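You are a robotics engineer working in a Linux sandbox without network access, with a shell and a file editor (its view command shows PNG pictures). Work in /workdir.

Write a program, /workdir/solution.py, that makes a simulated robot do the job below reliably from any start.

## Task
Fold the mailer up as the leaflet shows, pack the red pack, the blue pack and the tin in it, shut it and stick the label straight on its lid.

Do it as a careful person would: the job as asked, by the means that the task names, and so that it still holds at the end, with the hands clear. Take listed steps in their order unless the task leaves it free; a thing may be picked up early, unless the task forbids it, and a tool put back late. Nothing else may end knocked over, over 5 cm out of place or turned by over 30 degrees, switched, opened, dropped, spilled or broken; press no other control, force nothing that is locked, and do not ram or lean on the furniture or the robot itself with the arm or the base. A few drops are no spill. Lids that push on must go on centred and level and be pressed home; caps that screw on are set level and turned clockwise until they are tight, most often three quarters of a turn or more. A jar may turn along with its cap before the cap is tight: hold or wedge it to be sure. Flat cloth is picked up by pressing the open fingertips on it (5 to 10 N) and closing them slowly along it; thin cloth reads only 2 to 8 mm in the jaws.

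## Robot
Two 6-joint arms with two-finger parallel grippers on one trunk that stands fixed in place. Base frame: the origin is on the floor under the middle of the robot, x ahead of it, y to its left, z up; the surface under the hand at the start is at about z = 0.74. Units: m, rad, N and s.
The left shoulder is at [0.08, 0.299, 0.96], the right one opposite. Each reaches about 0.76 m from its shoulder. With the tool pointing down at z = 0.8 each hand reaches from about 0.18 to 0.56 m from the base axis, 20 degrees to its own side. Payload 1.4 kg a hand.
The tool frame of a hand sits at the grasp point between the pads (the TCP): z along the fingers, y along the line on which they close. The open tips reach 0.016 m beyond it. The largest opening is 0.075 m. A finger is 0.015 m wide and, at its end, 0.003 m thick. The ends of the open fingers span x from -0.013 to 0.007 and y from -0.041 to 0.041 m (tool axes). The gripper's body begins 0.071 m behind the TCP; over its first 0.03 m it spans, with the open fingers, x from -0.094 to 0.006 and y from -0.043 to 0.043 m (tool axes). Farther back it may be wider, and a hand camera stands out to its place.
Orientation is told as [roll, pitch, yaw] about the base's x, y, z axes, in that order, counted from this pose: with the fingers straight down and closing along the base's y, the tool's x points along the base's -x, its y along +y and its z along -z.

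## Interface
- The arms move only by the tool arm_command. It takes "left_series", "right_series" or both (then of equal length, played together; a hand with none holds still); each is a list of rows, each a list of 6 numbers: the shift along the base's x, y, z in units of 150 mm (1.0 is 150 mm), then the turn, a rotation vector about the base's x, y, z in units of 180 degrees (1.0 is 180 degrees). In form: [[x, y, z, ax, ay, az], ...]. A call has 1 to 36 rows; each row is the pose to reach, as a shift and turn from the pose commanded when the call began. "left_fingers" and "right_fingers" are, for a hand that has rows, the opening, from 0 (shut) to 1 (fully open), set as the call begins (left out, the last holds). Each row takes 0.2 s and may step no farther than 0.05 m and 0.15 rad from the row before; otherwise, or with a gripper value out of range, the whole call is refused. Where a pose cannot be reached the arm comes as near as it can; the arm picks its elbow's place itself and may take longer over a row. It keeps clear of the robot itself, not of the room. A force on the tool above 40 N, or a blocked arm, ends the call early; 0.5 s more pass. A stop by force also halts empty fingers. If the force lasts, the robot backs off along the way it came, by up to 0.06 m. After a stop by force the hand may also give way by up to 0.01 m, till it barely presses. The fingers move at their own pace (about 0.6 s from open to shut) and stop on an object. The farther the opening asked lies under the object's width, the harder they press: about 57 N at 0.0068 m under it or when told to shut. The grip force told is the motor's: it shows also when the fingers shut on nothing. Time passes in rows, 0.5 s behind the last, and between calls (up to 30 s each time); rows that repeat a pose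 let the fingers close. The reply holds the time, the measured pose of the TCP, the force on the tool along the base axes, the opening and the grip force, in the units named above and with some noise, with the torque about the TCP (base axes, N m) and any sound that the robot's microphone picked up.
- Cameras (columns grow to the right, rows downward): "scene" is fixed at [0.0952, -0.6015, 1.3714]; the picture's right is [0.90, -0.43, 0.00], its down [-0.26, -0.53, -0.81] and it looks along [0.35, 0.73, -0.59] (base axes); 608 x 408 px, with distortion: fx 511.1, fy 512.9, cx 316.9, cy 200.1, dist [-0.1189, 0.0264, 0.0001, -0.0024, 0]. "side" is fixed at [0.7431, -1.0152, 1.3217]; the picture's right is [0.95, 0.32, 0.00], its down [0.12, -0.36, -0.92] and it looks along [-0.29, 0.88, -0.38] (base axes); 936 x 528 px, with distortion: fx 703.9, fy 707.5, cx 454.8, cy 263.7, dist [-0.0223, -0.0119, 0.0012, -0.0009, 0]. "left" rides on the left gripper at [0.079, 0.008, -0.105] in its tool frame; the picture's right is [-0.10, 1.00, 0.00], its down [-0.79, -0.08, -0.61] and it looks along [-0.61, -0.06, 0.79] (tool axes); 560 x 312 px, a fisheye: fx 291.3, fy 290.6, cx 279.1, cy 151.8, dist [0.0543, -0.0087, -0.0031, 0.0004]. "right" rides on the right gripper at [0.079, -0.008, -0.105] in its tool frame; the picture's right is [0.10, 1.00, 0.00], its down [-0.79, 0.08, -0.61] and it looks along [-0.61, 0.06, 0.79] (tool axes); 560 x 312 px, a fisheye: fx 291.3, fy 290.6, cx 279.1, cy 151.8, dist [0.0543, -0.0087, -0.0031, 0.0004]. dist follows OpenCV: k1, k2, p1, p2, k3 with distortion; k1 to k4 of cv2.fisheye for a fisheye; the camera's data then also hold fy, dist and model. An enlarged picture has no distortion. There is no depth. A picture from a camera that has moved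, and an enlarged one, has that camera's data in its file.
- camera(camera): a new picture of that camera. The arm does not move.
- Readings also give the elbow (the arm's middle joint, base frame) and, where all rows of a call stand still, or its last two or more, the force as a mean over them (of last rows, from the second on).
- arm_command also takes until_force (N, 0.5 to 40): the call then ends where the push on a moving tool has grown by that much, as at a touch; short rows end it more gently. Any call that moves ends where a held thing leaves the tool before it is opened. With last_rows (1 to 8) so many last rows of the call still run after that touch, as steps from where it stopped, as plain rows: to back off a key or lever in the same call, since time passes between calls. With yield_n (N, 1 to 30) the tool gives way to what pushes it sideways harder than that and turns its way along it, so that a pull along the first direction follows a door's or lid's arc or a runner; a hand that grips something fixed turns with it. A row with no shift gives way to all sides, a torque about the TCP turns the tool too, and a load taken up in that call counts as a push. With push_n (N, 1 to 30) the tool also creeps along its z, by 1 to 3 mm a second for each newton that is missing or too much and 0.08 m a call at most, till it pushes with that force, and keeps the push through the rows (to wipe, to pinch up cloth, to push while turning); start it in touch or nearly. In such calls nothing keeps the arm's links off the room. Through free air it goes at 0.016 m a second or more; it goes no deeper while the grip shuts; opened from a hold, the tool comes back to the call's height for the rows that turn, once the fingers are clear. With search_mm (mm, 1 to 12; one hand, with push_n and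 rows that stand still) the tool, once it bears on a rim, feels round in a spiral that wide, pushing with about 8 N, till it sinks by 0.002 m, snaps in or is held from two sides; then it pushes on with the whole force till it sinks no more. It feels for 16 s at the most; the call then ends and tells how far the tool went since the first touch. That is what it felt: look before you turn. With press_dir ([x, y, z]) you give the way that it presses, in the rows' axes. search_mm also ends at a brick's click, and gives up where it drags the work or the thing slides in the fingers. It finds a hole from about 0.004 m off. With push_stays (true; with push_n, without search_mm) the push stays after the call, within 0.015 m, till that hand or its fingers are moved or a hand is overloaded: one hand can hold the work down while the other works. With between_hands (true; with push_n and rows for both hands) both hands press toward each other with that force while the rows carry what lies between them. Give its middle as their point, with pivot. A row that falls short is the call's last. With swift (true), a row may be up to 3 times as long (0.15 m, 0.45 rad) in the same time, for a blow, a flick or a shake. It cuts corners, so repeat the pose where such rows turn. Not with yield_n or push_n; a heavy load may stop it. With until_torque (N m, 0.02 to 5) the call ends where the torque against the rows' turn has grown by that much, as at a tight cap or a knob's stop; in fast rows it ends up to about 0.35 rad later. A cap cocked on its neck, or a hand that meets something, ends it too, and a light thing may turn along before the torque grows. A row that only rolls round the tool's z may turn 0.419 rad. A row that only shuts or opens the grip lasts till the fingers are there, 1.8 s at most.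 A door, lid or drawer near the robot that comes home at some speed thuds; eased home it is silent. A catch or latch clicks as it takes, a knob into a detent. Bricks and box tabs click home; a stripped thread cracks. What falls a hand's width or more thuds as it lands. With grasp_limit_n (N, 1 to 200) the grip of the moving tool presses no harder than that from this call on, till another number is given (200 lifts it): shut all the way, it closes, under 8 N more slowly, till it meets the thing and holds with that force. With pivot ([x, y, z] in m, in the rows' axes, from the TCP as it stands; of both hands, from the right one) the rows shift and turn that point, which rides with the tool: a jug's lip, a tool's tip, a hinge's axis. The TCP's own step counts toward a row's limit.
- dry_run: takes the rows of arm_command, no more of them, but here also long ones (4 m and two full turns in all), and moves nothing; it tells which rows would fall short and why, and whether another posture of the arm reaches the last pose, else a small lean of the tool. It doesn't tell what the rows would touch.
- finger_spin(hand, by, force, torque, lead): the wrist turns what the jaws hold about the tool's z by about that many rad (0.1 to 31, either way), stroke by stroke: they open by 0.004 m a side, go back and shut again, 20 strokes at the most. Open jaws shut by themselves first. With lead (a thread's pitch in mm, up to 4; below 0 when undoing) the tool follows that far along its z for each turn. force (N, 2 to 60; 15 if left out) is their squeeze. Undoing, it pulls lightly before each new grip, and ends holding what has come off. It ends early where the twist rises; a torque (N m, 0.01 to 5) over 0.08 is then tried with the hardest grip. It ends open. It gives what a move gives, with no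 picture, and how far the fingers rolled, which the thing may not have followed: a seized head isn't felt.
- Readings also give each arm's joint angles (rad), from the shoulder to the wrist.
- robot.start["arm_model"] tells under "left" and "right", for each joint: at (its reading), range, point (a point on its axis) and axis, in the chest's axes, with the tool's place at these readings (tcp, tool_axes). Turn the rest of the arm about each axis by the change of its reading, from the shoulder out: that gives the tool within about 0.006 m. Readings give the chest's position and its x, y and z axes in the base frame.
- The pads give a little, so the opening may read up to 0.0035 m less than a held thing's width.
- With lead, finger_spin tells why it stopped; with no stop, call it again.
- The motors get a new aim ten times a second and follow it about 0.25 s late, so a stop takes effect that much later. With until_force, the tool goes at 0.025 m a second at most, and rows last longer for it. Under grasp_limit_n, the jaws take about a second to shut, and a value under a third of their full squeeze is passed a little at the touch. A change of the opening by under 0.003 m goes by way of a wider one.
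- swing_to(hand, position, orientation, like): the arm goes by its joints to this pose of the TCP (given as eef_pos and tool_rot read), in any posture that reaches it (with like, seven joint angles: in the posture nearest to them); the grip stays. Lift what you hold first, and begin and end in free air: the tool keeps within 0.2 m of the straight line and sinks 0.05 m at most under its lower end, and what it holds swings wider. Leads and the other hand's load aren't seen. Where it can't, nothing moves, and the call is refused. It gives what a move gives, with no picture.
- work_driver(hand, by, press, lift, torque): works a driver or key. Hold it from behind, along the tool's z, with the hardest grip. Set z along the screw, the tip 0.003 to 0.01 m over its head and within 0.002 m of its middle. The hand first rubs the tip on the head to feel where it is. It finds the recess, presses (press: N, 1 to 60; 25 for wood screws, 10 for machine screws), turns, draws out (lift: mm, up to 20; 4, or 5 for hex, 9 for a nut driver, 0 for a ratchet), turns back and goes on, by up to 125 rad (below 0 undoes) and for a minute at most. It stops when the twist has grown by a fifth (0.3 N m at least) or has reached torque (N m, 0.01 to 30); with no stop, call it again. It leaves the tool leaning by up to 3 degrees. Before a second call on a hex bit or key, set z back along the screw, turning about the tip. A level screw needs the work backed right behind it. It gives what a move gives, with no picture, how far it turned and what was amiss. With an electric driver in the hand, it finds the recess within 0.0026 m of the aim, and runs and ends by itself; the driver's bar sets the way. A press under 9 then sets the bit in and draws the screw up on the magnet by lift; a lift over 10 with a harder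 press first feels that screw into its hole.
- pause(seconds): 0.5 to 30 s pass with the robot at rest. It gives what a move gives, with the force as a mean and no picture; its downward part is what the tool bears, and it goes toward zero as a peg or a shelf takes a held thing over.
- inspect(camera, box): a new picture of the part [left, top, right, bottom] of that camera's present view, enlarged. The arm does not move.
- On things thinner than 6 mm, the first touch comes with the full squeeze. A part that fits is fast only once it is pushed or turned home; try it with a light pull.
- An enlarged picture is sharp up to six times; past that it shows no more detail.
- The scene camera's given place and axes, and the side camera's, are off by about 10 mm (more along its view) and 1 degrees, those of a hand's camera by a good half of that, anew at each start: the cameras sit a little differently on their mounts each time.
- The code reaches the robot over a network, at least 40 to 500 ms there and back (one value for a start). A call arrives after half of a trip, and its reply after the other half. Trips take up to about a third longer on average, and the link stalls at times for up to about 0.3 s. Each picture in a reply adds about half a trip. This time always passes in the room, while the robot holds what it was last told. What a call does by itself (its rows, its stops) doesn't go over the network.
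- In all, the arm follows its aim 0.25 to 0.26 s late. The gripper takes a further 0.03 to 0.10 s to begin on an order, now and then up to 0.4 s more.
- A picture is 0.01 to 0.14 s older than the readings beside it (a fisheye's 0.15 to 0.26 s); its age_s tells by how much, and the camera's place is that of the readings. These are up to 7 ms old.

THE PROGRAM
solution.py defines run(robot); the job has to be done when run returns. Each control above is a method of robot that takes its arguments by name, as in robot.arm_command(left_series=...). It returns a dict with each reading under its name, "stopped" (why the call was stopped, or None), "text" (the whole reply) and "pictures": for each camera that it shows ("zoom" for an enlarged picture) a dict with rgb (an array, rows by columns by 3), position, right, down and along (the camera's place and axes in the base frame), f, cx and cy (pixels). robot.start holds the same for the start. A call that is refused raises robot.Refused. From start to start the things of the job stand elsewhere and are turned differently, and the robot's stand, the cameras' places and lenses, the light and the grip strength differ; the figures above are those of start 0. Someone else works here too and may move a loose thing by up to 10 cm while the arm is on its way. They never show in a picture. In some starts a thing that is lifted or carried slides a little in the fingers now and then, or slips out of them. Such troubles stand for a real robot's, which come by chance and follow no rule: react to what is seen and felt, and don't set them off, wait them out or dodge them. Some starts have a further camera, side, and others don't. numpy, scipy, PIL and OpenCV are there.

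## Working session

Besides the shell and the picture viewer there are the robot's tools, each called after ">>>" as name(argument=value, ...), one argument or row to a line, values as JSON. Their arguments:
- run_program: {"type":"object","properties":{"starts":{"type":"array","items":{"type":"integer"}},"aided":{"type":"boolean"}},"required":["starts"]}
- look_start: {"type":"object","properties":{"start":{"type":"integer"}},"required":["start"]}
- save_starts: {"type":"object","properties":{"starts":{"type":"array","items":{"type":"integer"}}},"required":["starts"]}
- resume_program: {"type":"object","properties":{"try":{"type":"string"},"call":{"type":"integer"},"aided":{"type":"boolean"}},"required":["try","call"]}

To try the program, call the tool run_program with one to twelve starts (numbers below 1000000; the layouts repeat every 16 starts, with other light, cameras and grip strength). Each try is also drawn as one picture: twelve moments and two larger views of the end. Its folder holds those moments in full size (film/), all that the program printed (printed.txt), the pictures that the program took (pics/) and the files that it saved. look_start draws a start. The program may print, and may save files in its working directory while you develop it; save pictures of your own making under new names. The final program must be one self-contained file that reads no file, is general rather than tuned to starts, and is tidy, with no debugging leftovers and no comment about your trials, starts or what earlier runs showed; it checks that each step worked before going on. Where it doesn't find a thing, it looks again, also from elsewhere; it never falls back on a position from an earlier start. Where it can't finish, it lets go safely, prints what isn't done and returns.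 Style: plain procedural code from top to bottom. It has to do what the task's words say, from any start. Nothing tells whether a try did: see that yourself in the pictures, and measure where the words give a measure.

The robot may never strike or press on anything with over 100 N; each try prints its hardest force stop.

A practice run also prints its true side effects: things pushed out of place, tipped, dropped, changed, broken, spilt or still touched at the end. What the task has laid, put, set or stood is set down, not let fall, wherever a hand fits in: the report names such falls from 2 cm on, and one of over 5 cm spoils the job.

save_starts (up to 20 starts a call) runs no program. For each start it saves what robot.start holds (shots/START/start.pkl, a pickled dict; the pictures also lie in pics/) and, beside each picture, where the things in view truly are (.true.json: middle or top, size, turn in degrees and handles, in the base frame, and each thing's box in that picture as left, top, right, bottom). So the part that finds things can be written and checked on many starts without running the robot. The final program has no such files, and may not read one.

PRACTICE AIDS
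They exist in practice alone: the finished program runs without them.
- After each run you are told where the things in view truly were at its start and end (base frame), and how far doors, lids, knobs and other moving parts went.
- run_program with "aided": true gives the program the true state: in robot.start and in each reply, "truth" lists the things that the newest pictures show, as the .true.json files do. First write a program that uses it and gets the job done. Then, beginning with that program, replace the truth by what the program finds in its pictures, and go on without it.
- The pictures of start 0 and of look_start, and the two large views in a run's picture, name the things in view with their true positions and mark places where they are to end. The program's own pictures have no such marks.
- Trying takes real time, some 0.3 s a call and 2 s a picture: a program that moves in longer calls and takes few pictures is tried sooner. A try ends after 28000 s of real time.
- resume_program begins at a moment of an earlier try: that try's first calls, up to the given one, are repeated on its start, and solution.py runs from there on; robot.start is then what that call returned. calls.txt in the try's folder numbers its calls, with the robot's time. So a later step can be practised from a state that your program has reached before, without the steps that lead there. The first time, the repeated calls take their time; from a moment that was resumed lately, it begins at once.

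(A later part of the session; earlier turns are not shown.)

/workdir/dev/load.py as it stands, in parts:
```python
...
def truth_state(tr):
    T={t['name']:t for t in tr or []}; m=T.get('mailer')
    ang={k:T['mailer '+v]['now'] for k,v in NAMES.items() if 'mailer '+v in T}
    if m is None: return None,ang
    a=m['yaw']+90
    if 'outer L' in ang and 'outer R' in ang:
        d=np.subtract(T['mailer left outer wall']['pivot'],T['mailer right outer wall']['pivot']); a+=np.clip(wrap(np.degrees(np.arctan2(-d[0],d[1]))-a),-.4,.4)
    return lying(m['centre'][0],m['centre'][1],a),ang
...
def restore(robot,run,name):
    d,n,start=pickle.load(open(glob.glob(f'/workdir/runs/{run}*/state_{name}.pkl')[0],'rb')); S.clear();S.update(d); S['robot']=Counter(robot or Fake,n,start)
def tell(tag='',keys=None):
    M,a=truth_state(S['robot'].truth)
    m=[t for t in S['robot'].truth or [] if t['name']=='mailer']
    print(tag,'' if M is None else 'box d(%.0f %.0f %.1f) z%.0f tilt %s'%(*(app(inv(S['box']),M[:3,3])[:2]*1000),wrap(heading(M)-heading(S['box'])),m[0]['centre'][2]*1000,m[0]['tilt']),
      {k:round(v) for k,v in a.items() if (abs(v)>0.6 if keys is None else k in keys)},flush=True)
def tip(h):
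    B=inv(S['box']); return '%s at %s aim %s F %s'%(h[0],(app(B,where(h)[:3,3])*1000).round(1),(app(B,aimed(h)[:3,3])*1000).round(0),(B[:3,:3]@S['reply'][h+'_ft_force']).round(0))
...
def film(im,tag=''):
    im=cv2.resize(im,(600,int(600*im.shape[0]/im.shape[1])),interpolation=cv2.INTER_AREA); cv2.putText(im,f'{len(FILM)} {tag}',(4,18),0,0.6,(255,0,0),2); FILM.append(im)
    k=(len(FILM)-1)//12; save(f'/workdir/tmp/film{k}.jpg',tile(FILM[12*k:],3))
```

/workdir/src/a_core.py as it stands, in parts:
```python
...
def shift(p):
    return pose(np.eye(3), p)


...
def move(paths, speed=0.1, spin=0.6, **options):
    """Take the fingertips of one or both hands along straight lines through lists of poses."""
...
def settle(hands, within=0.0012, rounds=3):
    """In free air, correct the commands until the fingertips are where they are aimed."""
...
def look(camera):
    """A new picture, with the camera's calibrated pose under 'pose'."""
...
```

```bash
cd /workdir; cat src/c_calib.py src/d_tools.py dev/load.py solution.py
```

```text
# ---------------------------------------------------------------- calibration

def side_of(hand):
    return 1 if hand == 'left' else -1


def other(hand):
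    return 'right' if hand == 'left' else 'left'


def swing(goals, rate=0.9):
    """Go to joint readings along straight lines in joint space."""
    count = 2 + int(5 * max(np.abs(q - S[h]['aim']).max() for h, q in goals.items()) / rate)
    follow({h: np.linspace(S[h]['aim'], q, count)[1:] for h, q in goals.items()})


def parked(hand):
    return solve(hand, pose(rz(-20 * side_of(hand)) @ DOWN, [0.3, 0.38 * side_of(hand), 0.96]))[0]


def find_blank():
    """The blank's rough pose from a fixed camera, or failing that from a hand's."""
    for camera in [c for c in ('scene', 'side') if c in S['robot'].start['pictures']] + list(HANDS):
        box, share = match_blank(look(camera))
        if share > 0.5:
            return box
    raise Trouble('the flat mailer was not found')


def survey_postures(hand, box, count):
    """Widely different postures, well above all things, from which the hand's camera sees much of the blank."""
    s, rng = side_of(hand), np.random.default_rng(0)
    goals = np.array([pose(rz(-s * rng.uniform(-50, 130)) @ ry(rng.uniform(-40, 25)) @ rx(rng.uniform(-45, 45)) @ DOWN,
                           [rng.uniform(0.27, 0.52), s * rng.uniform(-0.08, 0.26), TABLE + rng.uniform(0.11, 0.15)])
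                      for _ in range(500)])
    q, room = solve(hand, goals)
    picture, rim = S['robot'].start['pictures'][hand], app(box, RIM[RIM_FREE])
    pixels = np.array([project(picture, rim, goal @ S[hand]['mount']) for goal in goals])
    seen = (in_view(picture, pixels, 15) & (pixels[..., 1] < 230)).mean(1) * (room > 0.12) * (q[:, 2] < 2.2)
    q = q[np.argsort(-seen)[:90]]
    chosen = [S[hand]['aim']]
    for _ in range(count):
        gaps = np.linalg.norm((q[:, None] - chosen) * [2, 1, 1, 1, 1.5, 0.7], axis=2).min(1)
        chosen.append(q[gaps.argmax()])
    return sorted(chosen[1:], key=lambda posture: posture[5])


def fingertip_pixels(hand, pictures):
    """Where the open fingers' near corners stand in the hand's pictures."""
    gray = np.percentile([smooth(p).mean(2) for p in pictures], 60, axis=0).astype(np.float32)
    corners = np.array([[0.005, s * (pictures[0]['widths'][hand] / 2 + 0.0012), 0] for s in (-1, 1)])
    pixels = []
    for x0, y0 in np.int32(project(pictures[0], corners, S[hand]['mount'])) - 30:
        window = cv2.resize(gray[y0:y0 + 65, x0:x0 + 60], None, fx=4, fy=4, interpolation=cv2.INTER_CUBIC)
        level = 0.6 * np.percentile(window[-30:], 10) + 0.4 * np.median(window[:60])
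        labels = cv2.connectedComponents(np.uint8(window < level))[1]
        rows, columns = np.nonzero(labels == np.bincount(labels[-1], minlength=2)[1:].argmax() + 1)
        pixels.append([x0 + columns[rows < rows.min() + 12].mean() / 4 - 0.375, y0 + rows.min() / 4 - 0.5])
    return corners, np.array(pixels)


def set_errors(hand, x):
    """Put 25 error values into the arm's model: base, joint offsets, sag, camera mount and fingertips."""
    arm = S[hand]
    arm['base'] = nudge(x[:6], arm['point'][0])
    arm['offset'], arm['sag'] = x[6:12], np.r_[0, x[12:16], 0]
    arm['tip'] = shift(TIP + x[22:25])
    arm['mount'] = nudge(x[16:22], arm['told mount'][:3, 3]) @ arm['told mount']


def fit_arms():
    """Fit both arms' errors, and the places where the blank lay, to all sightings of it."""
    spread = np.r_[[0.004] * 3, [0.012] * 3, np.radians([0.7, 0.7, 1, 2, 2, 2.5]), np.radians([0.05, 0.08, 0.3, 0.5]),
                   [0.005] * 3, [0.007] * 3, [0.001] * 3]
    usual = np.r_[np.zeros(12), np.radians([0.03, 0.12, 0.5, 0.9]), np.zeros(9)]
    boxes = S['blank places']

    def misses(x):
        places = np.array([lying(*(p * [0.02, 0.02, 3] + [b[0, 3], b[1, 3], heading(b)]))
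                           for p, b in zip(x[50:].reshape(-1, 3), boxes)])
        out = [x[:50], 0.2 * x[50:]]
        for hand, errors in zip(HANDS, x[:50].reshape(2, 25)):
            set_errors(hand, usual + errors * spread)
            arm = S[hand]
            q, place, seen_from, weights = map(np.array, zip(*arm['sightings']))
            off = between(places[place] @ seen_from, tip_pose(arm, q) @ arm['mount'])
            out.append((weights @ off[..., None]).ravel())
            corners, pixels = arm['fingertips']
            out.append((project(S['robot'].start['pictures'][hand], corners, arm['mount']) - pixels).ravel() / 0.3)
        return np.concatenate(out), places
    fit = least_squares(lambda x: misses(x)[0], np.zeros(50 + 3 * len(boxes)), max_nfev=4)
    fit = least_squares(lambda x: misses(x)[0], fit.x, loss='soft_l1', f_scale=2.0, max_nfev=4)
    S['blank places'] = list(misses(fit.x)[1])
    S['box'] = S['blank places'][-1]
    S['fit'] = fit.x, fit.fun, spread, usual  #DEV


def add_sighting(hand, reaches):
    picture = look(hand)
    C, weights, support = sight_blank(picture, S['blank places'][-1], reaches)
    print(hand, 'support', support)  #DEV
    if support > 70:
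        S[hand]['sightings'].append((picture['joints'][hand], len(S['blank places']) - 1,
                                     inv(S['blank places'][-1]) @ C, weights))
    return picture


def calibrate():
    """Use the flat blank as a target to learn where each hand and its camera truly are."""
    swing({h: parked(h) for h in HANDS})
    S['blank places'] = [find_blank()]
    for hand in HANDS:
        arm, pictures = S[hand], []
        arm['sightings'], arm['told mount'] = [], arm['mount']
        for q in survey_postures(hand, S['blank places'][-1], 8):
            swing({hand: q})
            S['reply'] = S['robot'].pause(seconds=0.5)
            pictures.append(add_sighting(hand, (36, 18, 8, 4, 2)))
        arm['fingertips'] = fingertip_pixels(hand, pictures)
        swing({hand: parked(hand)})
    fit_arms()


def begin(robot):
    S.clear()
    S.update(robot=robot, reply=robot.start, fixed={}, angles={})
    for hand in HANDS:
        S[hand] = make_arm(robot.start, hand)
# ---------------------------------------------------------------- poses at the mailer

def at(u, v, w, yaw=0, pitch=0, roll=0):
    """A fingertip pose in the mailer's frame (mm, degrees).

    With all angles zero the fingers point down and close along v, with the camera toward -u.
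    Pitch points them away from the camera's side, roll to their left."""
    return S['box'] @ pose(rz(yaw) @ ry(-pitch) @ rx(roll) @ DOWN, np.array([u, v, w]) / 1000)
import glob,pickle,time,json,os,sys
for _f in sorted(glob.glob('/workdir/src/[a-z]_*.py')): exec(compile(open(_f).read(),_f,'exec'))
np.set_printoptions(precision=2,suppress=True,linewidth=170)
def save(f,a): cv2.imwrite(f,np.ascontiguousarray(a[...,::-1]) if a.ndim==3 else a)
def tile(ims,n):
    h=max(i.shape[0] for i in ims);w=max(i.shape[1] for i in ims)
    W=np.zeros((h*((len(ims)+n-1)//n),w*n,3),np.uint8)
    for k,i in enumerate(ims): W[k//n*h:k//n*h+i.shape[0],k%n*w:k%n*w+i.shape[1]]=i if i.ndim==3 else i[...,None]
    return W
NAMES={'front':'front wall','back':'back wall','lid':'lid','tuck':'tuck flap'}
for _n,_s in(('L','left'),('R','right')):
    for _k,_l in(('front ear','front ear'),('back ear','back ear'),('outer','outer wall'),('top','wall top'),('inner','inner wall'),('wing','lid wing')): NAMES[_k+' '+_n]=_s+' '+_l
def truth_state(tr):
    T={t['name']:t for t in tr or []}; m=T.get('mailer')
    ang={k:T['mailer '+v]['now'] for k,v in NAMES.items() if 'mailer '+v in T}
    if m is None: return None,ang
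    a=m['yaw']+90
    if 'outer L' in ang and 'outer R' in ang:
        d=np.subtract(T['mailer left outer wall']['pivot'],T['mailer right outer wall']['pivot']); a+=np.clip(wrap(np.degrees(np.arctan2(-d[0],d[1]))-a),-.4,.4)
    return lying(m['centre'][0],m['centre'][1],a),ang
def shot(i):
    T={}
    for f in glob.glob(f'/workdir/shots/{i}/pics/*.true.json'): T.update({t['name']:t for t in json.load(open(f))['things']})
    return pickle.load(open(f'/workdir/shots/{i}/start.pkl','rb')),T
def draw(p,box,ang,C=None,col=(0,255,0),img=None):
    im=p['rgb'].copy() if img is None else img; F=panel_frames(box,ang)
    for i,n in enumerate(PANELS):
        uv=project(p,app(F[n],RIM[RIM_PANEL==i]),C); uv=np.int32(uv[in_view(p,uv,0)]+.5); im[uv[:,1],uv[:,0]]=col
    return im
class Counter:
    def __init__(s,robot,n=0,start=None): s.r=robot;s.n=n;s.start=start or robot.start;s.Refused=robot.Refused;s.truth=robot.start.get('truth')
    def __getattr__(s,k):
        def f(**kw):
            s.n+=1; r=getattr(s.r,k)(**kw); s.truth=r.get('truth') or s.truth
            ex={a:b for a,b in r.items() if not a.startswith(('left_','right_','chest','left joints','right joints')) and a not in('text','time','truth','pictures','taken') and b}
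            if ex and k!='inspect': print('   [call %d]'%s.n,ex)
            return r
        return f
LOG=[];T0=time.time()
def mark(name):
    d={k:v for k,v in S.items() if k!='robot'}; pickle.dump((d,S['robot'].n,S['robot'].start),open(f'state_{name}.pkl','wb'))
    print(f"MARK {name} call {S['robot'].n} t={S['reply']['time']} real={time.time()-T0:.0f}",flush=True)
class Fake:
    start={};Refused=Exception
def restore(robot,run,name):
    d,n,start=pickle.load(open(glob.glob(f'/workdir/runs/{run}*/state_{name}.pkl')[0],'rb')); S.clear();S.update(d); S['robot']=Counter(robot or Fake,n,start)
def tell(tag='',keys=None):
    M,a=truth_state(S['robot'].truth)
    m=[t for t in S['robot'].truth or [] if t['name']=='mailer']
    print(tag,'' if M is None else 'box d(%.0f %.0f %.1f) z%.0f tilt %s'%(*(app(inv(S['box']),M[:3,3])[:2]*1000),wrap(heading(M)-heading(S['box'])),m[0]['centre'][2]*1000,m[0]['tilt']),
      {k:round(v) for k,v in a.items() if (abs(v)>0.6 if keys is None else k in keys)},flush=True)
def tip(h):
    B=inv(S['box']); return '%s at %s aim %s F %s'%(h[0],(app(B,where(h)[:3,3])*1000).round(1),(app(B,aimed(h)[:3,3])*1000).round(0),(B[:3,:3]@S['reply'][h+'_ft_force']).round(0))
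FILM=[]
def snap(at=(0,0,30),rad=0.13,cam='scene',tag=''):
    p=dict(S['robot'].start['pictures'][cam]);p['pose']=camera_pose(p);P=app(S['box'],np.array(at)/1000)
    c=project(p,P); s=rad*p['f']/app(inv(p['pose']),P)[2]; H,W=p['rgb'].shape[:2]
    im=S['robot'].inspect(camera=cam,box=[int(max(0,c[0]-s)),int(max(0,c[1]-s)),int(min(W,c[0]+s)),int(min(H,c[1]+s))])['pictures']['zoom']['rgb']
    film(im,tag)
def film(im,tag=''):
    im=cv2.resize(im,(600,int(600*im.shape[0]/im.shape[1])),interpolation=cv2.INTER_AREA); cv2.putText(im,f'{len(FILM)} {tag}',(4,18),0,0.6,(255,0,0),2); FILM.append(im)
    k=(len(FILM)-1)//12; save(f'/workdir/tmp/film{k}.jpg',tile(FILM[12*k:],3))
exec(open('/workdir/dev/load.py').read())
def run(robot):
    restore(robot,'007_start12','cal')
    S['left']['opening']=S['right']['opening']=0
    move({'left':[at(-20,70,60,-70,25),at(-20,70,12,-70,25)],'right':[at(0,-200,80)]},speed=0.2);move({'left':[at(-20,70,-12,-70,25)]},speed=0.03)
    K=['outer R','top R','inner R']
    for name,op,o,off,push in(('A10',0,(0,0,10),(0,2.3,0),10),('A10h',0,(0,0,10),(0,2.3,0),22),('A25',0,(0,0,25),(0,2.3,0),15),('B',0,(-85,0,0),(5.5,0,0),15),('S',0,(90,3,0),(-5.5,0,0),15),('C',0.075,(0,0,25),(0,-37.5,0),20)):
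        S['right']['opening']=op
        P=lambda v,w: at(0,v,w,*o)@shift(-np.array(off)/1000)
        if solve('right',P(-220,0))[1]<0.05: print(name,'unreach');continue
        try:
            move({'right':[P(-200,100),P(-220,30),P(-219,6)]},speed=0.2,spin=0.7);settle(['right'])
            move({'right':[P(-219,-1.5)]},speed=0.03);look('right');look('left')
            move({'right':[P(-215+push,-1)]},speed=0.03);tell(name+' '+tip('right'),K)
            r=119.4-push
            for aa in((2,4),(6,8),(12,16),(20,25)):
                move({'right':[P(-95.8-r*np.cos(np.radians(a)),-1+r*np.sin(np.radians(a))) for a in aa]},speed=0.06);tell(tip('right'),K)
            film(look('right')['rgb'],name)
            move({'right':[P(-225,50)]});tell('rel',K)
            move({'right':[P(-225,80),P(-180,80),P(-190,12)]});move({'right':[P(-190,1),P(-190,30)]},speed=0.05);move({'right':[P(-190,100)]});tell('flat',K)
        except Trouble as e: print(e)
    move({'left':[at(-20,70,60,-70,25),at(-130,60,60,-70,10,20),at(-130,60,-20,-70,10,20)],'right':[at(0,-70,60,70,25),at(0,-70,10,70,25)]})
    move({'right':[at(0,-70,-12,70,25)]},speed=0.03)
    look('right')
    def Q(a,roll,r=38): return at(-56.5-r*np.cos(np.radians(a)),60,r*np.sin(np.radians(a)),-80,10,roll)
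    move({'left':[at(-108,60,-20,-80,10,30),at(-105,60,0,-80,10,30)]},speed=0.04);tell(tip('left'))
    for a,roll in((20,30),(0,30),(45,30),(0,30),(70,20),(10,30),(90,10),(20,30),(110,-5),(30,20),(130,-20),(40,20)):
        a0=np.degrees(np.arctan2(*(app(inv(S['box']),aimed('left')[:3,3])[[2,0]]*[1,-1]-[0,.0565])))
        r0=S.get('r0',30);S['r0']=roll
        move({'left':[Q(a0+(a-a0)*t,r0+(roll-r0)*t) for t in(.25,.5,.75,1)]},speed=0.08);tell(tip('left'))
    S['reply']=S['robot'].pause(seconds=8);tell()
    film(look('right')['rgb'])
```

View /workdir/start0/pics/000_scene.png

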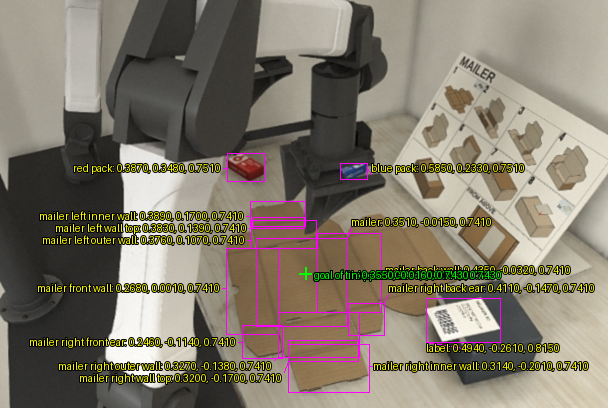

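View /workdir/start0/pics/000_side.png

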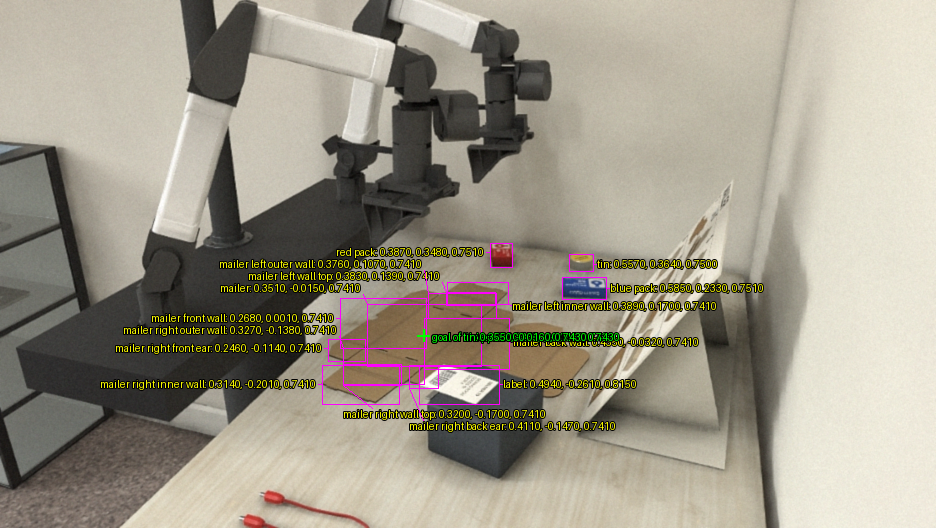

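```bash
cd /workdir; ls shots/12/pics runs tmp; python3 -c "
import json
d=json.load(open('shots/12/pics/000_scene.true.json'))
for t in d['things']: print(t)
"; ls runs/007_start12; ls runs/007_start12/film
```

```text
runs:
002_start0
003_start0
004_start12
005_start12
006_start12
007_start10
007_start12
008_start12
009_start12
010_start12
011_start12

shots/12/pics:
000_left.json
000_left.png
000_left.true.json
000_right.json
000_right.png
000_right.true.json
000_scene.json
000_scene.png
000_scene.true.json
000_side.json
000_side.png
000_side.true.json

tmp:
D12.pkl
a.png
b.png
film0.jpg
geo.py
ortho.png
ortho.py
scenes0.png
scenes1.png
v.py
{'name': 'mailer', 'centre': [0.352, 0.043, 0.741], 'size': [0.191, 0.113, 0.003], 'yaw': -74.0, 'tilt': 0, 'foot_top_z': [0.74, 0.743], 'box': [258, 145, 334, 224]}
{'name': 'red pack', 'centre': [0.355, 0.411, 0.751], 'size': [0.082, 0.043, 0.023], 'yaw': -101.0, 'tilt': 0, 'foot_top_z': [0.74, 0.763], 'box': [364, 74, 397, 102]}
{'name': 'mailer inside', 'top': [0.356, 0.044, 0.743], 'size': [0.147, 0.086], 'yaw': -74.0}
{'name': 'blue pack', 'centre': [0.44, 0.308, 0.751], 'size': [0.082, 0.043, 0.023], 'yaw': 23.0, 'tilt': 0, 'foot_top_z': [0.74, 0.763], 'box': [371, 115, 406, 139]}
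{'name': 'tin', 'centre': [0.558, 0.309, 0.75], 'size': [0.05, 0.05, 0.021], 'yaw': 139.0, 'tilt': 0, 'foot_top_z': [0.74, 0.761], 'box': [419, 138, 440, 159]}
{'name': 'label', 'centre': [0.511, -0.24, 0.815], 'size': [0.06, 0.088, 0.0], 'yaw': -55.0, 'tilt': 0, 'foot_top_z': [0.814, 0.816], 'box': [247, 293, 297, 325]}
{'name': 'mailer right front ear', 'centre': [0.304, -0.093, 0.741], 'handles': [[0.313, -0.111, 0.741]], 'moves': 'turns', 'axis': [-0.96, -0.28, 0.0], 'pivot': [0.295, -0.069, 0.741], 'now': -0.0, 'shut_open': [90.0, 0.0], 'box': [233, 200, 258, 226]}
{'name': 'mailer front wall', 'centre': [0.27, 0.02, 0.741], 'moves': 'turns', 'axis': [-0.28, 0.96, 0.0], 'pivot': [0.298, 0.028, 0.741], 'now': 0.0, 'shut_open': [90.0, 0.0], 'box': [237, 140, 290, 207]}
{'name': 'mailer right outer wall', 'centre': [0.387, -0.077, 0.741], 'moves': 'turns', 'axis': [-0.96, -0.28, 0.0], 'pivot': [0.379, -0.049, 0.741], 'now': -0.0, 'shut_open': [90.0, 0.0], 'box': [248, 209, 306, 247]}
{'name': 'mailer right wall top', 'centre': [0.396, -0.108, 0.741], 'moves': 'turns', 'axis': [-0.96, -0.28, 0.0], 'pivot': [0.395, -0.105, 0.741], 'now': 0.0, 'shut_open': [90.0, 0.0], 'box': [248, 231, 295, 249]}
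{'name': 'mailer right inner wall', 'centre': [0.404, -0.139, 0.741], 'handles': [[0.41, -0.159, 0.741]], 'moves': 'turns', 'axis': [-0.96, -0.28, 0.0], 'pivot': [0.396, -0.111, 0.741], 'now': 0.0, 'shut_open': [90.0, 0.0], 'box': [239, 234, 293, 271]}
{'name': 'mailer left inner wall', 'centre': [0.3, 0.225, 0.741], 'handles': [[0.294, 0.245, 0.741]], 'moves': 'turns', 'axis': [0.96, 0.28, 0.0], 'pivot': [0.308, 0.198, 0.741], 'now': 0.0, 'shut_open': [90.0, 0.0], 'box': [301, 111, 347, 138]}
{'name': 'mailer left wall top', 'centre': [0.309, 0.194, 0.741], 'moves': 'turns', 'axis': [0.96, 0.28, 0.0], 'pivot': [0.31, 0.191, 0.741], 'now': 0.0, 'shut_open': [90.0, 0.0], 'box': [300, 126, 341, 140]}
{'name': 'mailer left front ear', 'centre': [0.239, 0.133, 0.741], 'handles': [[0.237, 0.153, 0.741]], 'moves': 'turns', 'axis': [0.96, 0.28, 0.0], 'pivot': [0.244, 0.108, 0.741], 'now': -0.0, 'shut_open': [90.0, 0.0], 'box': [269, 126, 295, 146]}
{'name': 'mailer left outer wall', 'centre': [0.318, 0.163, 0.741], 'moves': 'turns', 'axis': [0.96, 0.28, 0.0], 'pivot': [0.326, 0.135, 0.741], 'now': -0.0, 'shut_open': [90.0, 0.0], 'box': [291, 128, 342, 158]}
{'name': 'mailer right back ear', 'centre': [0.465, -0.046, 0.741], 'handles': [[0.467, -0.066, 0.741]], 'moves': 'turns', 'axis': [-0.96, -0.28, 0.0], 'pivot': [0.461, -0.022, 0.741], 'now': 0.0, 'shut_open': [90.0, 0.0], 'box': [300, 224, 330, 249]}
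calls.txt
film
film.png
pics
printed.txt
solution.py
state_cal.pkl
00_0s.png
01_3s.png
02_18s.png
03_23s.png
04_35s.png
05_40s.png
06_54s.png
07_60s.png
08_70s.png
09_76s.png
10_90s.png
11_94s.png
```

```bash
cd /workdir; cat >> dev/load.py <<'E'
def true_box():
    """dev: follow the box by truth, keeping the calibration's gauge"""
    M,a=truth_state(S['robot'].truth)
    if M is None: print('no truth');return
    if 'gauge' not in S: S['gauge']=S['box']@inv(M)
    S['box']=S['gauge']@M
E
cat > solution.py <<'E'
exec(open('/workdir/dev/load.py').read())
def run(robot):
    restore(robot,'007_start12','cal')
    S['left']['opening']=S['right']['opening']=0
    look('scene');true_box()
    move({'right':[at(0,-40,60,70,25),at(0,-40,10,70,25)],'left':[at(0,200,80)]},speed=0.2);move({'right':[at(0,-40,-22,70,25)]},speed=0.03)
    K=['outer L','top L','inner L']
    for name,op,r0,r1,off,push in(('c4',.075,4,40,37.5,18),('c25',.075,25,45,37.5,18),('d9',0,9,40,-2.5,18),('d0',0,0,0,-2.5,18),('c50',.075,50,50,37.5,18)):
        S['left']['opening']=op; true_box()
        P=lambda v,w,r=r0: at(0,v,w,0,0,-r)@shift([0,-off/1000,0])
        try:
            move({'left':[P(224,50),P(224,6)]},speed=0.2,spin=0.7);settle(['left'])
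            move({'left':[P(224,-4)]},speed=0.03);tell(name+' '+tip('left'),K)
            move({'left':[P(215-push,-3)]},speed=0.04);tell(tip('left'),K)
            r=58-push
            for aa in((5,10),(15,20),(27,35),(45,55)):
                move({'left':[P(157+r*np.cos(np.radians(a)),-1+r*np.sin(np.radians(a)),r0+(r1-r0)*min(1,a/45)) for a in aa]},speed=0.06);tell(tip('left'),K)
                if aa[1] in(20,55): film(look('left')['rgb'],name);look('scene')
            move({'left':[P(225,40,r1)]});tell('rel',K)
            S['left']['opening']=0
            move({'left':[at(0,225,100),at(0,160,100),at(0,160,40),at(0,200,25),at(0,205,0),at(0,205,60)]},speed=0.15);tell('flat',K)
        except Trouble as e: print(e)
E
```

```text
(no output)
```

>>> resume_program(
  try="007_start12",
  call=52,
  aided=true,
)

```text
start 12: the program ran to its end; ended at 192 s after 69 calls; force stops 1, the hardest at 40 N; side effects: mailer is still touched; mailer left inner is still touched; picture: runs/012_start12/film.png
truly, at the start (base frame, m): mailer middle [0.352, 0.043, 0.741], turned -74.0 degrees; red pack middle [0.355, 0.411, 0.751], turned -101.0 degrees; mailer inside top [0.356, 0.044, 0.743], turned -74.0 degrees; blue pack middle [0.44, 0.308, 0.751], turned 23.0 degrees; tin middle [0.558, 0.309, 0.75], turned 139.0 degrees; label middle [0.511, -0.24, 0.815], turned -55.0 degrees; mailer right front ear middle [0.304, -0.093, 0.741], turned to -0.0 degrees (shut 90.0, open 0.0); mailer front wall middle [0.27, 0.02, 0.741], turned to 0.0 degrees (shut 90.0, open 0.0); mailer right outer wall middle [0.387, -0.077, 0.741], turned to -0.0 degrees (shut 90.0, open 0.0); mailer right wall top middle [0.396, -0.108, 0.741], turned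 to 0.0 degrees (shut 90.0, open 0.0); mailer right inner wall middle [0.404, -0.139, 0.741], turned to 0.0 degrees (shut 90.0, open 0.0); mailer left inner wall middle [0.3, 0.225, 0.741], turned to 0.0 degrees (shut 90.0, open 0.0); mailer left wall top middle [0.309, 0.194, 0.741], turned to 0.0 degrees (shut 90.0, open 0.0); mailer left front ear middle [0.239, 0.133, 0.741], turned to -0.0 degrees (shut 90.0, open 0.0); mailer left outer wall middle [0.318, 0.163, 0.741], turned to -0.0 degrees (shut 90.0, open 0.0); mailer right back ear middle [0.465, -0.046, 0.741], turned to 0.0 degrees (shut 90.0, open 0.0)
truly, at the end (base frame, m): mailer middle [0.353, 0.045, 0.741], turned -74.0 degrees; red pack middle [0.355, 0.411, 0.751], turned -101.0 degrees; mailer inside top [0.357, 0.046, 0.743], turned -74.0 degrees; blue pack middle [0.44, 0.308, 0.751], turned 23.0 degrees; tin middle [0.558, 0.309, 0.75], turned 139.0 degrees; label middle [0.511, -0.24, 0.815], turned -55.0 degrees; mailer left inner wall middle [0.3, 0.226, 0.742], turned to -0.0 degrees (shut 90.0, open 0.0); mailer left wall top middle [0.309, 0.196, 0.742], turned to -0.2 degrees (shut 90.0, open 0.0); mailer right outer wall middle [0.389, -0.075, 0.742], turned to 0.0 degrees (shut 90.0, open 0.0); mailer left outer wall middle [0.318, 0.165, 0.742], turned to 0.1 degrees (shut 90.0, open 0.0); mailer front wall middle [0.272, 0.021, 0.742], turned to 0.0 degrees (shut 90.0, open 0.0); mailer back wall middle [0.436, 0.069, 0.742], turned to 0.0 degrees (shut 90.0, open 0.0); mailer right front ear middle [0.306, -0.091, 0.742], turned to 0.0 degrees (shut 90.0, open 0.0); mailer right wall top middle [0.398, -0.106, 0.742], turned to -0.0 degrees (shut 90.0, open 0.0); mailer right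 back ear middle [0.467, -0.044, 0.742], turned to 0.0 degrees (shut 90.0, open 0.0); mailer left back ear middle [0.401, 0.181, 0.742], turned to 0.0 degrees (shut 90.0, open 0.0)
truly, parts that move: mailer right front ear turns from 90 (shut) to 0 (open) degrees: -0 at the start, -0 to -0 on the way, 0 at the end; mailer front wall turns from 90 (shut) to 0 (open) degrees: 0 at the start, 0 to 0 on the way, 0 at the end; mailer right outer wall turns from 90 (shut) to 0 (open) degrees: -0 at the start, -0 to -0 on the way, 0 at the end; mailer right wall top turns from 90 (shut) to 0 (open) degrees: 0 at the start, 0 to 0 on the way, -0 at the end; mailer right inner wall turns from 90 (shut) to 0 (open) degrees: 0 at the start, 0 to 0 on the way, -0 at the end; mailer left inner wall turns from 90 (shut) to 0 (open) degrees: 0 at the start, 0 to 11.5 on the way, -0 at the end; mailer left wall top turns from 90 (shut) to 0 (open) degrees: 0 at the start, -0.2 to 11.9 on the way, -0.2 at the end; mailer left front ear turns from 90 (shut) to 0 (open) degrees: -0 at the start, -0 to -0 on the way, 0 at the end
3 0.6) z741 tilt 0 {'outer L': 0, 'top L': 0, 'inner L': 0}
l at [ -0.9 221.9  -0.1] aim [  0. 199.  -3.] F [-0.  5.  6.] box d(-2 3 0.6) z741 tilt 0 {'outer L': 0, 'top L': 0, 'inner L': 0}
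l at [ -0.4 216.3   0.8] aim [  0. 199.   5.] F [ 2.  3. -1.] box d(-2 3 0.6) z741 tilt 0 {'outer L': 0, 'top L': 0, 'inner L': 0}
l at [ -0.3 215.9   4.8] aim [  0. 197.  12.] F [ 1.  4. -0.] box d(-2 3 0.9) z741 tilt 0 {'outer L': 2, 'top L': 0, 'inner L': 0}
l at [ -0.3 215.5   6.6] aim [  0. 192.  21.] F [-1.  7.  1.] box d(-2 3 0.9) z741 tilt 0 {'outer L': 2, 'top L': 1, 'inner L': 1}
l at [ -0.2 214.   10.8] aim [  0. 182.  30.] F [ 1. 13.  1.] box d(-2 3 0.9) z741 tilt 0 {'outer L': 0, 'top L': 5, 'inner L': 5}
rel box d(-2 3 0.9) z741 tilt 0 {'outer L': 0, 'top L': 1, 'inner L': 1}
flat box d(-2 3 0.9) z741 tilt 0 {'outer L': 0, 'top L': 1, 'inner L': 1}
d0 l at [ -2.5 228.5  -0.4] aim [  0. 226.  -4.] F [ 0. -0.  9.] box d(-2 3 0.6) z741 tilt 0 {'outer L': 0, 'top L': 1, 'inner L': 1}
l at [ -3.9 217.6  -0.3] aim [  0. 199.  -3.] F [0. 5. 6.] box d(-2 3 0.6) z741 tilt 0 {'outer L': 0, 'top L': 1, 'inner L': 1}
l at [ -3.9 216.6   6.3] aim [  0. 199.   6.] F [ 1.  5. -2.] box d(-2 3 0.6) z741 tilt 0 {'outer L': 2, 'top L': 2, 'inner L': 2}
l at [ -4.  215.6  12.7] aim [  0. 197.  13.] F [-0.  4. -0.] box d(-2 3 0.6) z741 tilt 0 {'outer L': 3, 'top L': 3, 'inner L': 3}
l at [ -4.  213.2  22.3] aim [  0. 192.  22.] F [1. 6. 0.] box d(-2 3 0.6) z741 tilt 0 {'outer L': 5, 'top L': 7, 'inner L': 7}
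l at [ -4.  209.3  31.6] aim [  0. 182.  32.] F [1. 7. 0.] box d(-2 3 0.7) z741 tilt 0 {'outer L': 5, 'top L': 12, 'inner L': 12}
rel box d(-1 4 0.7) z741 tilt 0 {'outer L': 0, 'top L': 0, 'inner L': 0}
flat box d(-1 4 0.3) z741 tilt 0 {'outer L': 0, 'top L': 0, 'inner L': 0}
c50 l at [  2.8 199.5  30.6] aim [  0. 200.  25.] F [-1.  2.  6.] box d(-2 3 0.6) z741 tilt 0 {'outer L': 0, 'top L': 0, 'inner L': 0}
   [call 121] {'stopped': 'stopped in row 4 (left hand): the force on the tool passed its limit at 40 N (the readings are from after the stop); the commanded pose is now the measured one', 'stops so far': '1, the hardest at 40 N', 'stopped in row 4 (left hand)': 'the force on the tool passed its limit at 40 N (the readings are from after the stop); the commanded pose is now the measured one'}
the arm stopped (stopped in row 4 (left hand): the force on the tool passed its limit at 40 N (the readings are from after the stop); the commanded pose is now the measured one)
```

```bash
cd /workdir; ./last 60
```

```text
/workdir/runs/012_start12/
c4 l at [  0.4 186.2   2.5] aim [  0. 187.  -1.] F [ 2. -1.  6.] box d(-2 3 0.6) z741 tilt 0 {'outer L': 0, 'top L': 0, 'inner L': 0}
l at [ -0.4 176.9   2.6] aim [  0. 160.  -0.] F [-0.  7.  6.] box d(-2 3 0.6) z741 tilt 0 {'outer L': 0, 'top L': 1, 'inner L': 1}
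l at [ -0.7 177.3  10.5] aim [  0. 160.  14.] F [ 2.  1. -2.] box d(-2 3 0.6) z741 tilt 0 {'outer L': 2, 'top L': 0, 'inner L': 1}
l at [ -0.5 178.1  19.7] aim [  0. 159.  25.] F [1. 4. 0.] box d(-2 3 0.6) z741 tilt 0 {'outer L': 3, 'top L': 2, 'inner L': 1}
l at [ -0.6 179.5  30.2] aim [  0. 158.  42.] F [ 2.  5. -2.] box d(-2 3 0.6) z741 tilt 0 {'outer L': 3, 'top L': 3, 'inner L': 3}
l at [ -0.1 179.9  37.4] aim [  0. 151.  56.] F [ 1. 10.  0.] box d(-2 3 0.6) z741 tilt 0 {'outer L': 0, 'top L': 8, 'inner L': 8}
rel box d(-2 3 0.6) z741 tilt 0 {'outer L': 0, 'top L': 0, 'inner L': 0}
flat box d(-2 3 0.5) z741 tilt 0 {'outer L': 0, 'top L': 0, 'inner L': 0}
c25 l at [  3.3 189.3  16.7] aim [  0. 190.  12.] F [1. 2. 9.] box d(-1 4 0.7) z741 tilt 0 {'outer L': 0, 'top L': 0, 'inner L': 0}
l at [  4.2 186.2  13.2] aim [  0. 163.  13.] F [ 2.  9. 15.] box d(-1 4 0.7) z741 tilt 0 {'outer L': 0, 'top L': 0, 'inner L': 0}
l at [ -4.4 180.9  17.7] aim [  0. 164.  24.] F [0. 4. 0.] box d(-0 4 0.7) z741 tilt 0 {'outer L': 0, 'top L': 0, 'inner L': 0}
l at [ -1.9 167.9  32.2] aim [  0. 163.  34.] F [ 1. -0. -1.] box d(-0 4 0.7) z741 tilt 0 {'outer L': 0, 'top L': 0, 'inner L': 0}
l at [ -0.5 161.8  45.8] aim [  0. 161.  46.] F [ 2. -0. -1.] box d(-0 4 0.7) z741 tilt 0 {'outer L': 0, 'top L': 0, 'inner L': 0}
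l at [ -1.5 154.   56.3] aim [  0. 153.  58.] F [ 2.  1. -1.] box d(-0 4 0.7) z741 tilt 0 {'outer L': 0, 'top L': 0, 'inner L': 0}
rel box d(-0 4 0.7) z741 tilt 0 {'outer L': 0, 'top L': 0, 'inner L': 0}
flat box d(-0 4 0.7) z741 tilt 0 {'outer L': 0, 'top L': 0, 'inner L': 0}
d9 l at [ -0.4 226.5  -0.1] aim [  0. 226.  -4.] F [-1.  1.  8.] box d(-2 3 0.6) z741 tilt 0 {'outer L': 0, 'top L': 0, 'inner L': 0}
l at [ -0.9 221.9  -0.1] aim [  0. 199.  -3.] F [-0.  5.  6.] box d(-2 3 0.6) z741 tilt 0 {'outer L': 0, 'top L': 0, 'inner L': 0}
l at [ -0.4 216.3   0.8] aim [  0. 199.   5.] F [ 2.  3. -1.] box d(-2 3 0.6) z741 tilt 0 {'outer L': 0, 'top L': 0, 'inner L': 0}
l at [ -0.3 215.9   4.8] aim [  0. 197.  12.] F [ 1.  4. -0.] box d(-2 3 0.9) z741 tilt 0 {'outer L': 2, 'top L': 0, 'inner L': 0}
l at [ -0.3 215.5   6.6] aim [  0. 192.  21.] F [-1.  7.  1.] box d(-2 3 0.9) z741 tilt 0 {'outer L': 2, 'top L': 1, 'inner L': 1}
l at [ -0.2 214.   10.8] aim [  0. 182.  30.] F [ 1. 13.  1.] box d(-2 3 0.9) z741 tilt 0 {'outer L': 0, 'top L': 5, 'inner L': 5}
rel box d(-2 3 0.9) z741 tilt 0 {'outer L': 0, 'top L': 1, 'inner L': 1}
flat box d(-2 3 0.9) z741 tilt 0 {'outer L': 0, 'top L': 1, 'inner L': 1}
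d0 l at [ -2.5 228.5  -0.4] aim [  0. 226.  -4.] F [ 0. -0.  9.] box d(-2 3 0.6) z741 tilt 0 {'outer L': 0, 'top L': 1, 'inner L': 1}
l at [ -3.9 217.6  -0.3] aim [  0. 199.  -3.] F [0. 5. 6.] box d(-2 3 0.6) z741 tilt 0 {'outer L': 0, 'top L': 1, 'inner L': 1}
l at [ -3.9 216.6   6.3] aim [  0. 199.   6.] F [ 1.  5. -2.] box d(-2 3 0.6) z741 tilt 0 {'outer L': 2, 'top L': 2, 'inner L': 2}
l at [ -4.  215.6  12.7] aim [  0. 197.  13.] F [-0.  4. -0.] box d(-2 3 0.6) z741 tilt 0 {'outer L': 3, 'top L': 3, 'inner L': 3}
l at [ -4.  213.2  22.3] aim [  0. 192.  22.] F [1. 6. 0.] box d(-2 3 0.6) z741 tilt 0 {'outer L': 5, 'top L': 7, 'inner L': 7}
l at [ -4.  209.3  31.6] aim [  0. 182.  32.] F [1. 7. 0.] box d(-2 3 0.7) z741 tilt 0 {'outer L': 5, 'top L': 12, 'inner L': 12}
rel box d(-1 4 0.7) z741 tilt 0 {'outer L': 0, 'top L': 0, 'inner L': 0}
flat box d(-1 4 0.3) z741 tilt 0 {'outer L': 0, 'top L': 0, 'inner L': 0}
c50 l at [  2.8 199.5  30.6] aim [  0. 200.  25.] F [-1.  2.  6.] box d(-2 3 0.6) z741 tilt 0 {'outer L': 0, 'top L': 0, 'inner L': 0}
   [call 121] {'stopped': 'stopped in row 4 (left hand): the force on the tool passed its limit at 40 N (the readings are from after the stop); the commanded pose is now the measured one', 'stops so far': '1, the hardest
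the arm stopped (stopped in row 4 (left hand): the force on the tool passed its limit at 40 N (the readings are from after the stop); the commanded pose is now the measured one)
```

```bash
cd /workdir; cat > solution.py <<'E'
exec(open('/workdir/dev/load.py').read())
def run(robot):
    restore(robot,'007_start12','cal')
    S['left']['opening']=S['right']['opening']=0
    look('scene');true_box()
    move({'right':[at(-45,-40,60,70,25),at(-45,-40,10,70,25)],'left':[at(-78,160,80)]},speed=0.2);move({'right':[at(-45,-40,-22,70,25)]},speed=0.03)
    K=['front','front ear L']
    P=lambda v,w,r=0,u=-78: at(u,v,w,0,0,-r)@shift([0,.0025,0])
    def A(a,r,roll): return P(92.5+r*np.cos(np.radians(a)),-1+r*np.sin(np.radians(a)),roll)
    try:
        move({'left':[P(152,50),P(152,6)]},speed=0.2,spin=0.7);settle(['left'])
        move({'left':[P(152,-3)]},speed=0.03);look('left');tell(tip('left'),K)
        move({'left':[P(127,-3)]},speed=0.04);tell(tip('left'),K)
        for aa in(((10,36,0),(20,37,0)),((30,38,15),(40,40,30)),((50,40,45),(60,40,45)),((70,40,45),(80,40,45))):
            move({'left':[A(*a) for a in aa]},speed=0.06);tell(tip('left'),K)
            film(look('left')['rgb'])
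        move({'left':[A(50,60,30),A(20,62,30)]});tell('rel',K)
        for top in (45,70,90,110,130,150):
            move({'left':[A(10,42,25)]+[A(a,42,25) for a in np.linspace(20,top,6)]});tell(tip('left'),K)
            move({'left':[A(a,42,25) for a in np.linspace(top,12,6)]});tell('rel',K)
        for i in range(3): S['reply']=S['robot'].pause(seconds=5);tell('wait',K)
        film(look('left')['rgb'])
    except Trouble as e: print(e)
E
```

```text
(no output)
```

>>> resume_program(
  try="007_start12",
  call=52,
  aided=true,
)

```text
start 12: the program ran to its end; ended at 115 s after 15 calls; force stops 0; side effects: mailer is still touched; picture: runs/013_start12/film.png
truly, at the start (base frame, m): mailer middle [0.352, 0.043, 0.741], turned -74.0 degrees; red pack middle [0.355, 0.411, 0.751], turned -101.0 degrees; mailer inside top [0.356, 0.044, 0.743], turned -74.0 degrees; blue pack middle [0.44, 0.308, 0.751], turned 23.0 degrees; tin middle [0.558, 0.309, 0.75], turned 139.0 degrees; label middle [0.511, -0.24, 0.815], turned -55.0 degrees; mailer right front ear middle [0.304, -0.093, 0.741], turned to -0.0 degrees (shut 90.0, open 0.0); mailer front wall middle [0.27, 0.02, 0.741], turned to 0.0 degrees (shut 90.0, open 0.0); mailer right outer wall middle [0.387, -0.077, 0.741], turned to -0.0 degrees (shut 90.0, open 0.0); mailer right wall top middle [0.396, -0.108, 0.741], turned to 0.0 degrees (shut 90.0, open 0.0); mailer right inner wall middle [0.404, -0.139, 0.741], turned to 0.0 degrees (shut 90.0, open 0.0); mailer left inner wall middle [0.3, 0.225, 0.741], turned to 0.0 degrees (shut 90.0, open 0.0); mailer left wall top middle [0.309, 0.194, 0.741], turned to 0.0 degrees (shut 90.0, open 0.0); mailer left front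 ear middle [0.239, 0.133, 0.741], turned to -0.0 degrees (shut 90.0, open 0.0); mailer left outer wall middle [0.318, 0.163, 0.741], turned to -0.0 degrees (shut 90.0, open 0.0); mailer right back ear middle [0.465, -0.046, 0.741], turned to 0.0 degrees (shut 90.0, open 0.0)
truly, at the end (base frame, m): mailer middle [0.352, 0.044, 0.741], turned -74.0 degrees; red pack middle [0.355, 0.411, 0.751], turned -101.0 degrees; mailer inside top [0.356, 0.045, 0.743], turned -74.0 degrees; blue pack middle [0.44, 0.308, 0.751], turned 23.0 degrees; tin middle [0.558, 0.309, 0.75], turned 139.0 degrees; label middle [0.511, -0.24, 0.815], turned -55.0 degrees; mailer left front ear middle [0.239, 0.133, 0.742], turned to 0.0 degrees (shut 90.0, open 0.0); mailer front wall middle [0.271, 0.02, 0.742], turned to 0.1 degrees (shut 90.0, open 0.0); mailer right front ear middle [0.304, -0.092, 0.742], turned to 0.0 degrees (shut 90.0, open 0.0); mailer left outer wall middle [0.318, 0.164, 0.742], turned to 0.0 degrees (shut 90.0, open 0.0); mailer left wall top middle [0.309, 0.195, 0.742], turned to -0.0 degrees (shut 90.0, open 0.0); mailer right outer wall middle [0.387, -0.076, 0.742], turned to 0.0 degrees (shut 90.0, open 0.0); mailer left inner wall middle [0.3, 0.226, 0.742], turned to -0.0 degrees (shut 90.0, open 0.0); mailer right wall top middle [0.396, -0.107, 0.742], turned to -0.0 degrees (shut 90.0, open 0.0); mailer back wall middle [0.435, 0.068, 0.742], turned to -0.0 degrees (shut 90.0, open 0.0); mailer right inner wall middle [0.405, -0.138, 0.742], turned to -0.0 degrees (shut 90.0, open 0.0)
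truly, parts that move: mailer right front ear turns from 90 (shut) to 0 (open) degrees: -0 at the start, -0 to -0 on the way, 0 at the end; mailer front wall turns from 90 (shut) to 0 (open) degrees: 0 at the start, 0 to 0.1 on the way, 0.1 at the end; mailer right outer wall turns from 90 (shut) to 0 (open) degrees: -0 at the start, -0 to -0 on the way, 0 at the end; mailer right wall top turns from 90 (shut) to 0 (open) degrees: 0 at the start, 0 to 0 on the way, -0 at the end; mailer right inner wall turns from 90 (shut) to 0 (open) degrees: 0 at the start, 0 to 0 on the way, -0 at the end; mailer left inner wall turns from 90 (shut) to 0 (open) degrees: 0 at the start, 0 to 0 on the way, -0 at the end; mailer left wall top turns from 90 (shut) to 0 (open) degrees: 0 at the start, 0 to 0 on the way, -0 at the end; mailer left front ear turns from 90 (shut) to 0 (open) degrees: -0 at the start, -0 to 10.3 on the way, 0 at the end
l at [-78.5 156.4  -0.3] aim [-78. 154.  -3.] F [0. 0. 8.] box d(-1 4 0.7) z741 tilt 0 {'front': 0, 'front ear L': 0}
l at [-80.5 152.7  -0.2] aim [-78. 129.  -3.] F [1. 6. 6.] box d(-1 4 0.7) z741 tilt 0 {'front': 0, 'front ear L': 0}
l at [-81.3 144.3   9.5] aim [-78. 130.  12.] F [ 1.  2. -1.] box d(-1 4 0.7) z741 tilt 0 {'front': 0, 'front ear L': 10}
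l at [-79.9 126.7  22.3] aim [-78. 125.  23.] F [-0.  1.  1.] box d(-1 4 0.7) z741 tilt 0 {'front': 0, 'front ear L': 0}
   [call 67] {'left hand out of reach, approached as far as the arm can': "row 1 (row 1: the arm would meet the robot's body; short by 0.001 m and 0.087 rad)"}
the arm stopped (left hand out of reach, approached as far as the arm can: row 1 (row 1: the arm would meet the robot's body; short by 0.001 m and 0.087 rad))
```

```bash
cd /workdir; ./last 14
```

```text
/workdir/runs/013_start12/
l at [-78.5 156.4  -0.3] aim [-78. 154.  -3.] F [0. 0. 8.] box d(-1 4 0.7) z741 tilt 0 {'front': 0, 'front ear L': 0}
l at [-80.5 152.7  -0.2] aim [-78. 129.  -3.] F [1. 6. 6.] box d(-1 4 0.7) z741 tilt 0 {'front': 0, 'front ear L': 0}
l at [-81.3 144.3   9.5] aim [-78. 130.  12.] F [ 1.  2. -1.] box d(-1 4 0.7) z741 tilt 0 {'front': 0, 'front ear L': 10}
l at [-79.9 126.7  22.3] aim [-78. 125.  23.] F [-0.  1.  1.] box d(-1 4 0.7) z741 tilt 0 {'front': 0, 'front ear L': 0}
   [call 67] {'left hand out of reach, approached as far as the arm can': "row 1 (row 1: the arm would meet the robot's body; short by 0.001 m and 0.087 rad)"}
the arm stopped (left hand out of reach, approached as far as the arm can: row 1 (row 1: the arm would meet the robot's body; short by 0.001 m and 0.087 rad))
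```

```bash
cd /workdir; cat > solution.py <<'E'
exec(open('/workdir/dev/load.py').read())
def run(robot):
    restore(robot,'007_start12','cal')
    S['left']['opening']=S['right']['opening']=0
    look('scene');true_box()
    move({'right':[at(45,-40,60,70,25),at(45,-40,10,70,25)],'left':[at(78,160,80)]},speed=0.2);move({'right':[at(45,-40,-22,70,25)]},speed=0.03)
    K=['back','back ear L']
    P=lambda v,w,r=0,u=78: at(u,v,w,0,0,-r)@shift([0,.0025,0])
    def A(a,r,roll): return P(92.5+r*np.cos(np.radians(a)),-1+r*np.sin(np.radians(a)),roll)
    try:
        move({'left':[P(152,50),P(152,6)]},speed=0.2,spin=0.7);settle(['left'])
        move({'left':[P(152,-2)]},speed=0.03);look('left');tell(tip('left'),K)
        move({'left':[P(127,-1)]},speed=0.04);tell(tip('left'),K)
        move({'left':[P(122,-8)]},speed=0.04);tell(tip('left'),K)
        for aa in(((10,30,0),(20,32,0)),((30,35,10),(40,37,20)),((50,38,35),(60,40,45)),((70,40,45),(80,40,45))):
            move({'left':[A(*a) for a in aa]},speed=0.06);tell(tip('left'),K)
            film(look('left')['rgb'])
        move({'left':[A(50,60,30),A(20,62,30)]});tell('rel',K)
        for top in (45,70,90,110,130,150):
            move({'left':[A(10,42,25)]+[A(a,42,25) for a in np.linspace(20,top,6)]});tell(tip('left'),K)
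            move({'left':[A(a,42,25) for a in np.linspace(top,12,6)]});tell('rel',K)
        for i in range(3): S['reply']=S['robot'].pause(seconds=5);tell('wait',K)
        film(look('left')['rgb'])
    except Trouble as e: print(e)
E
```

```text
(no output)
```

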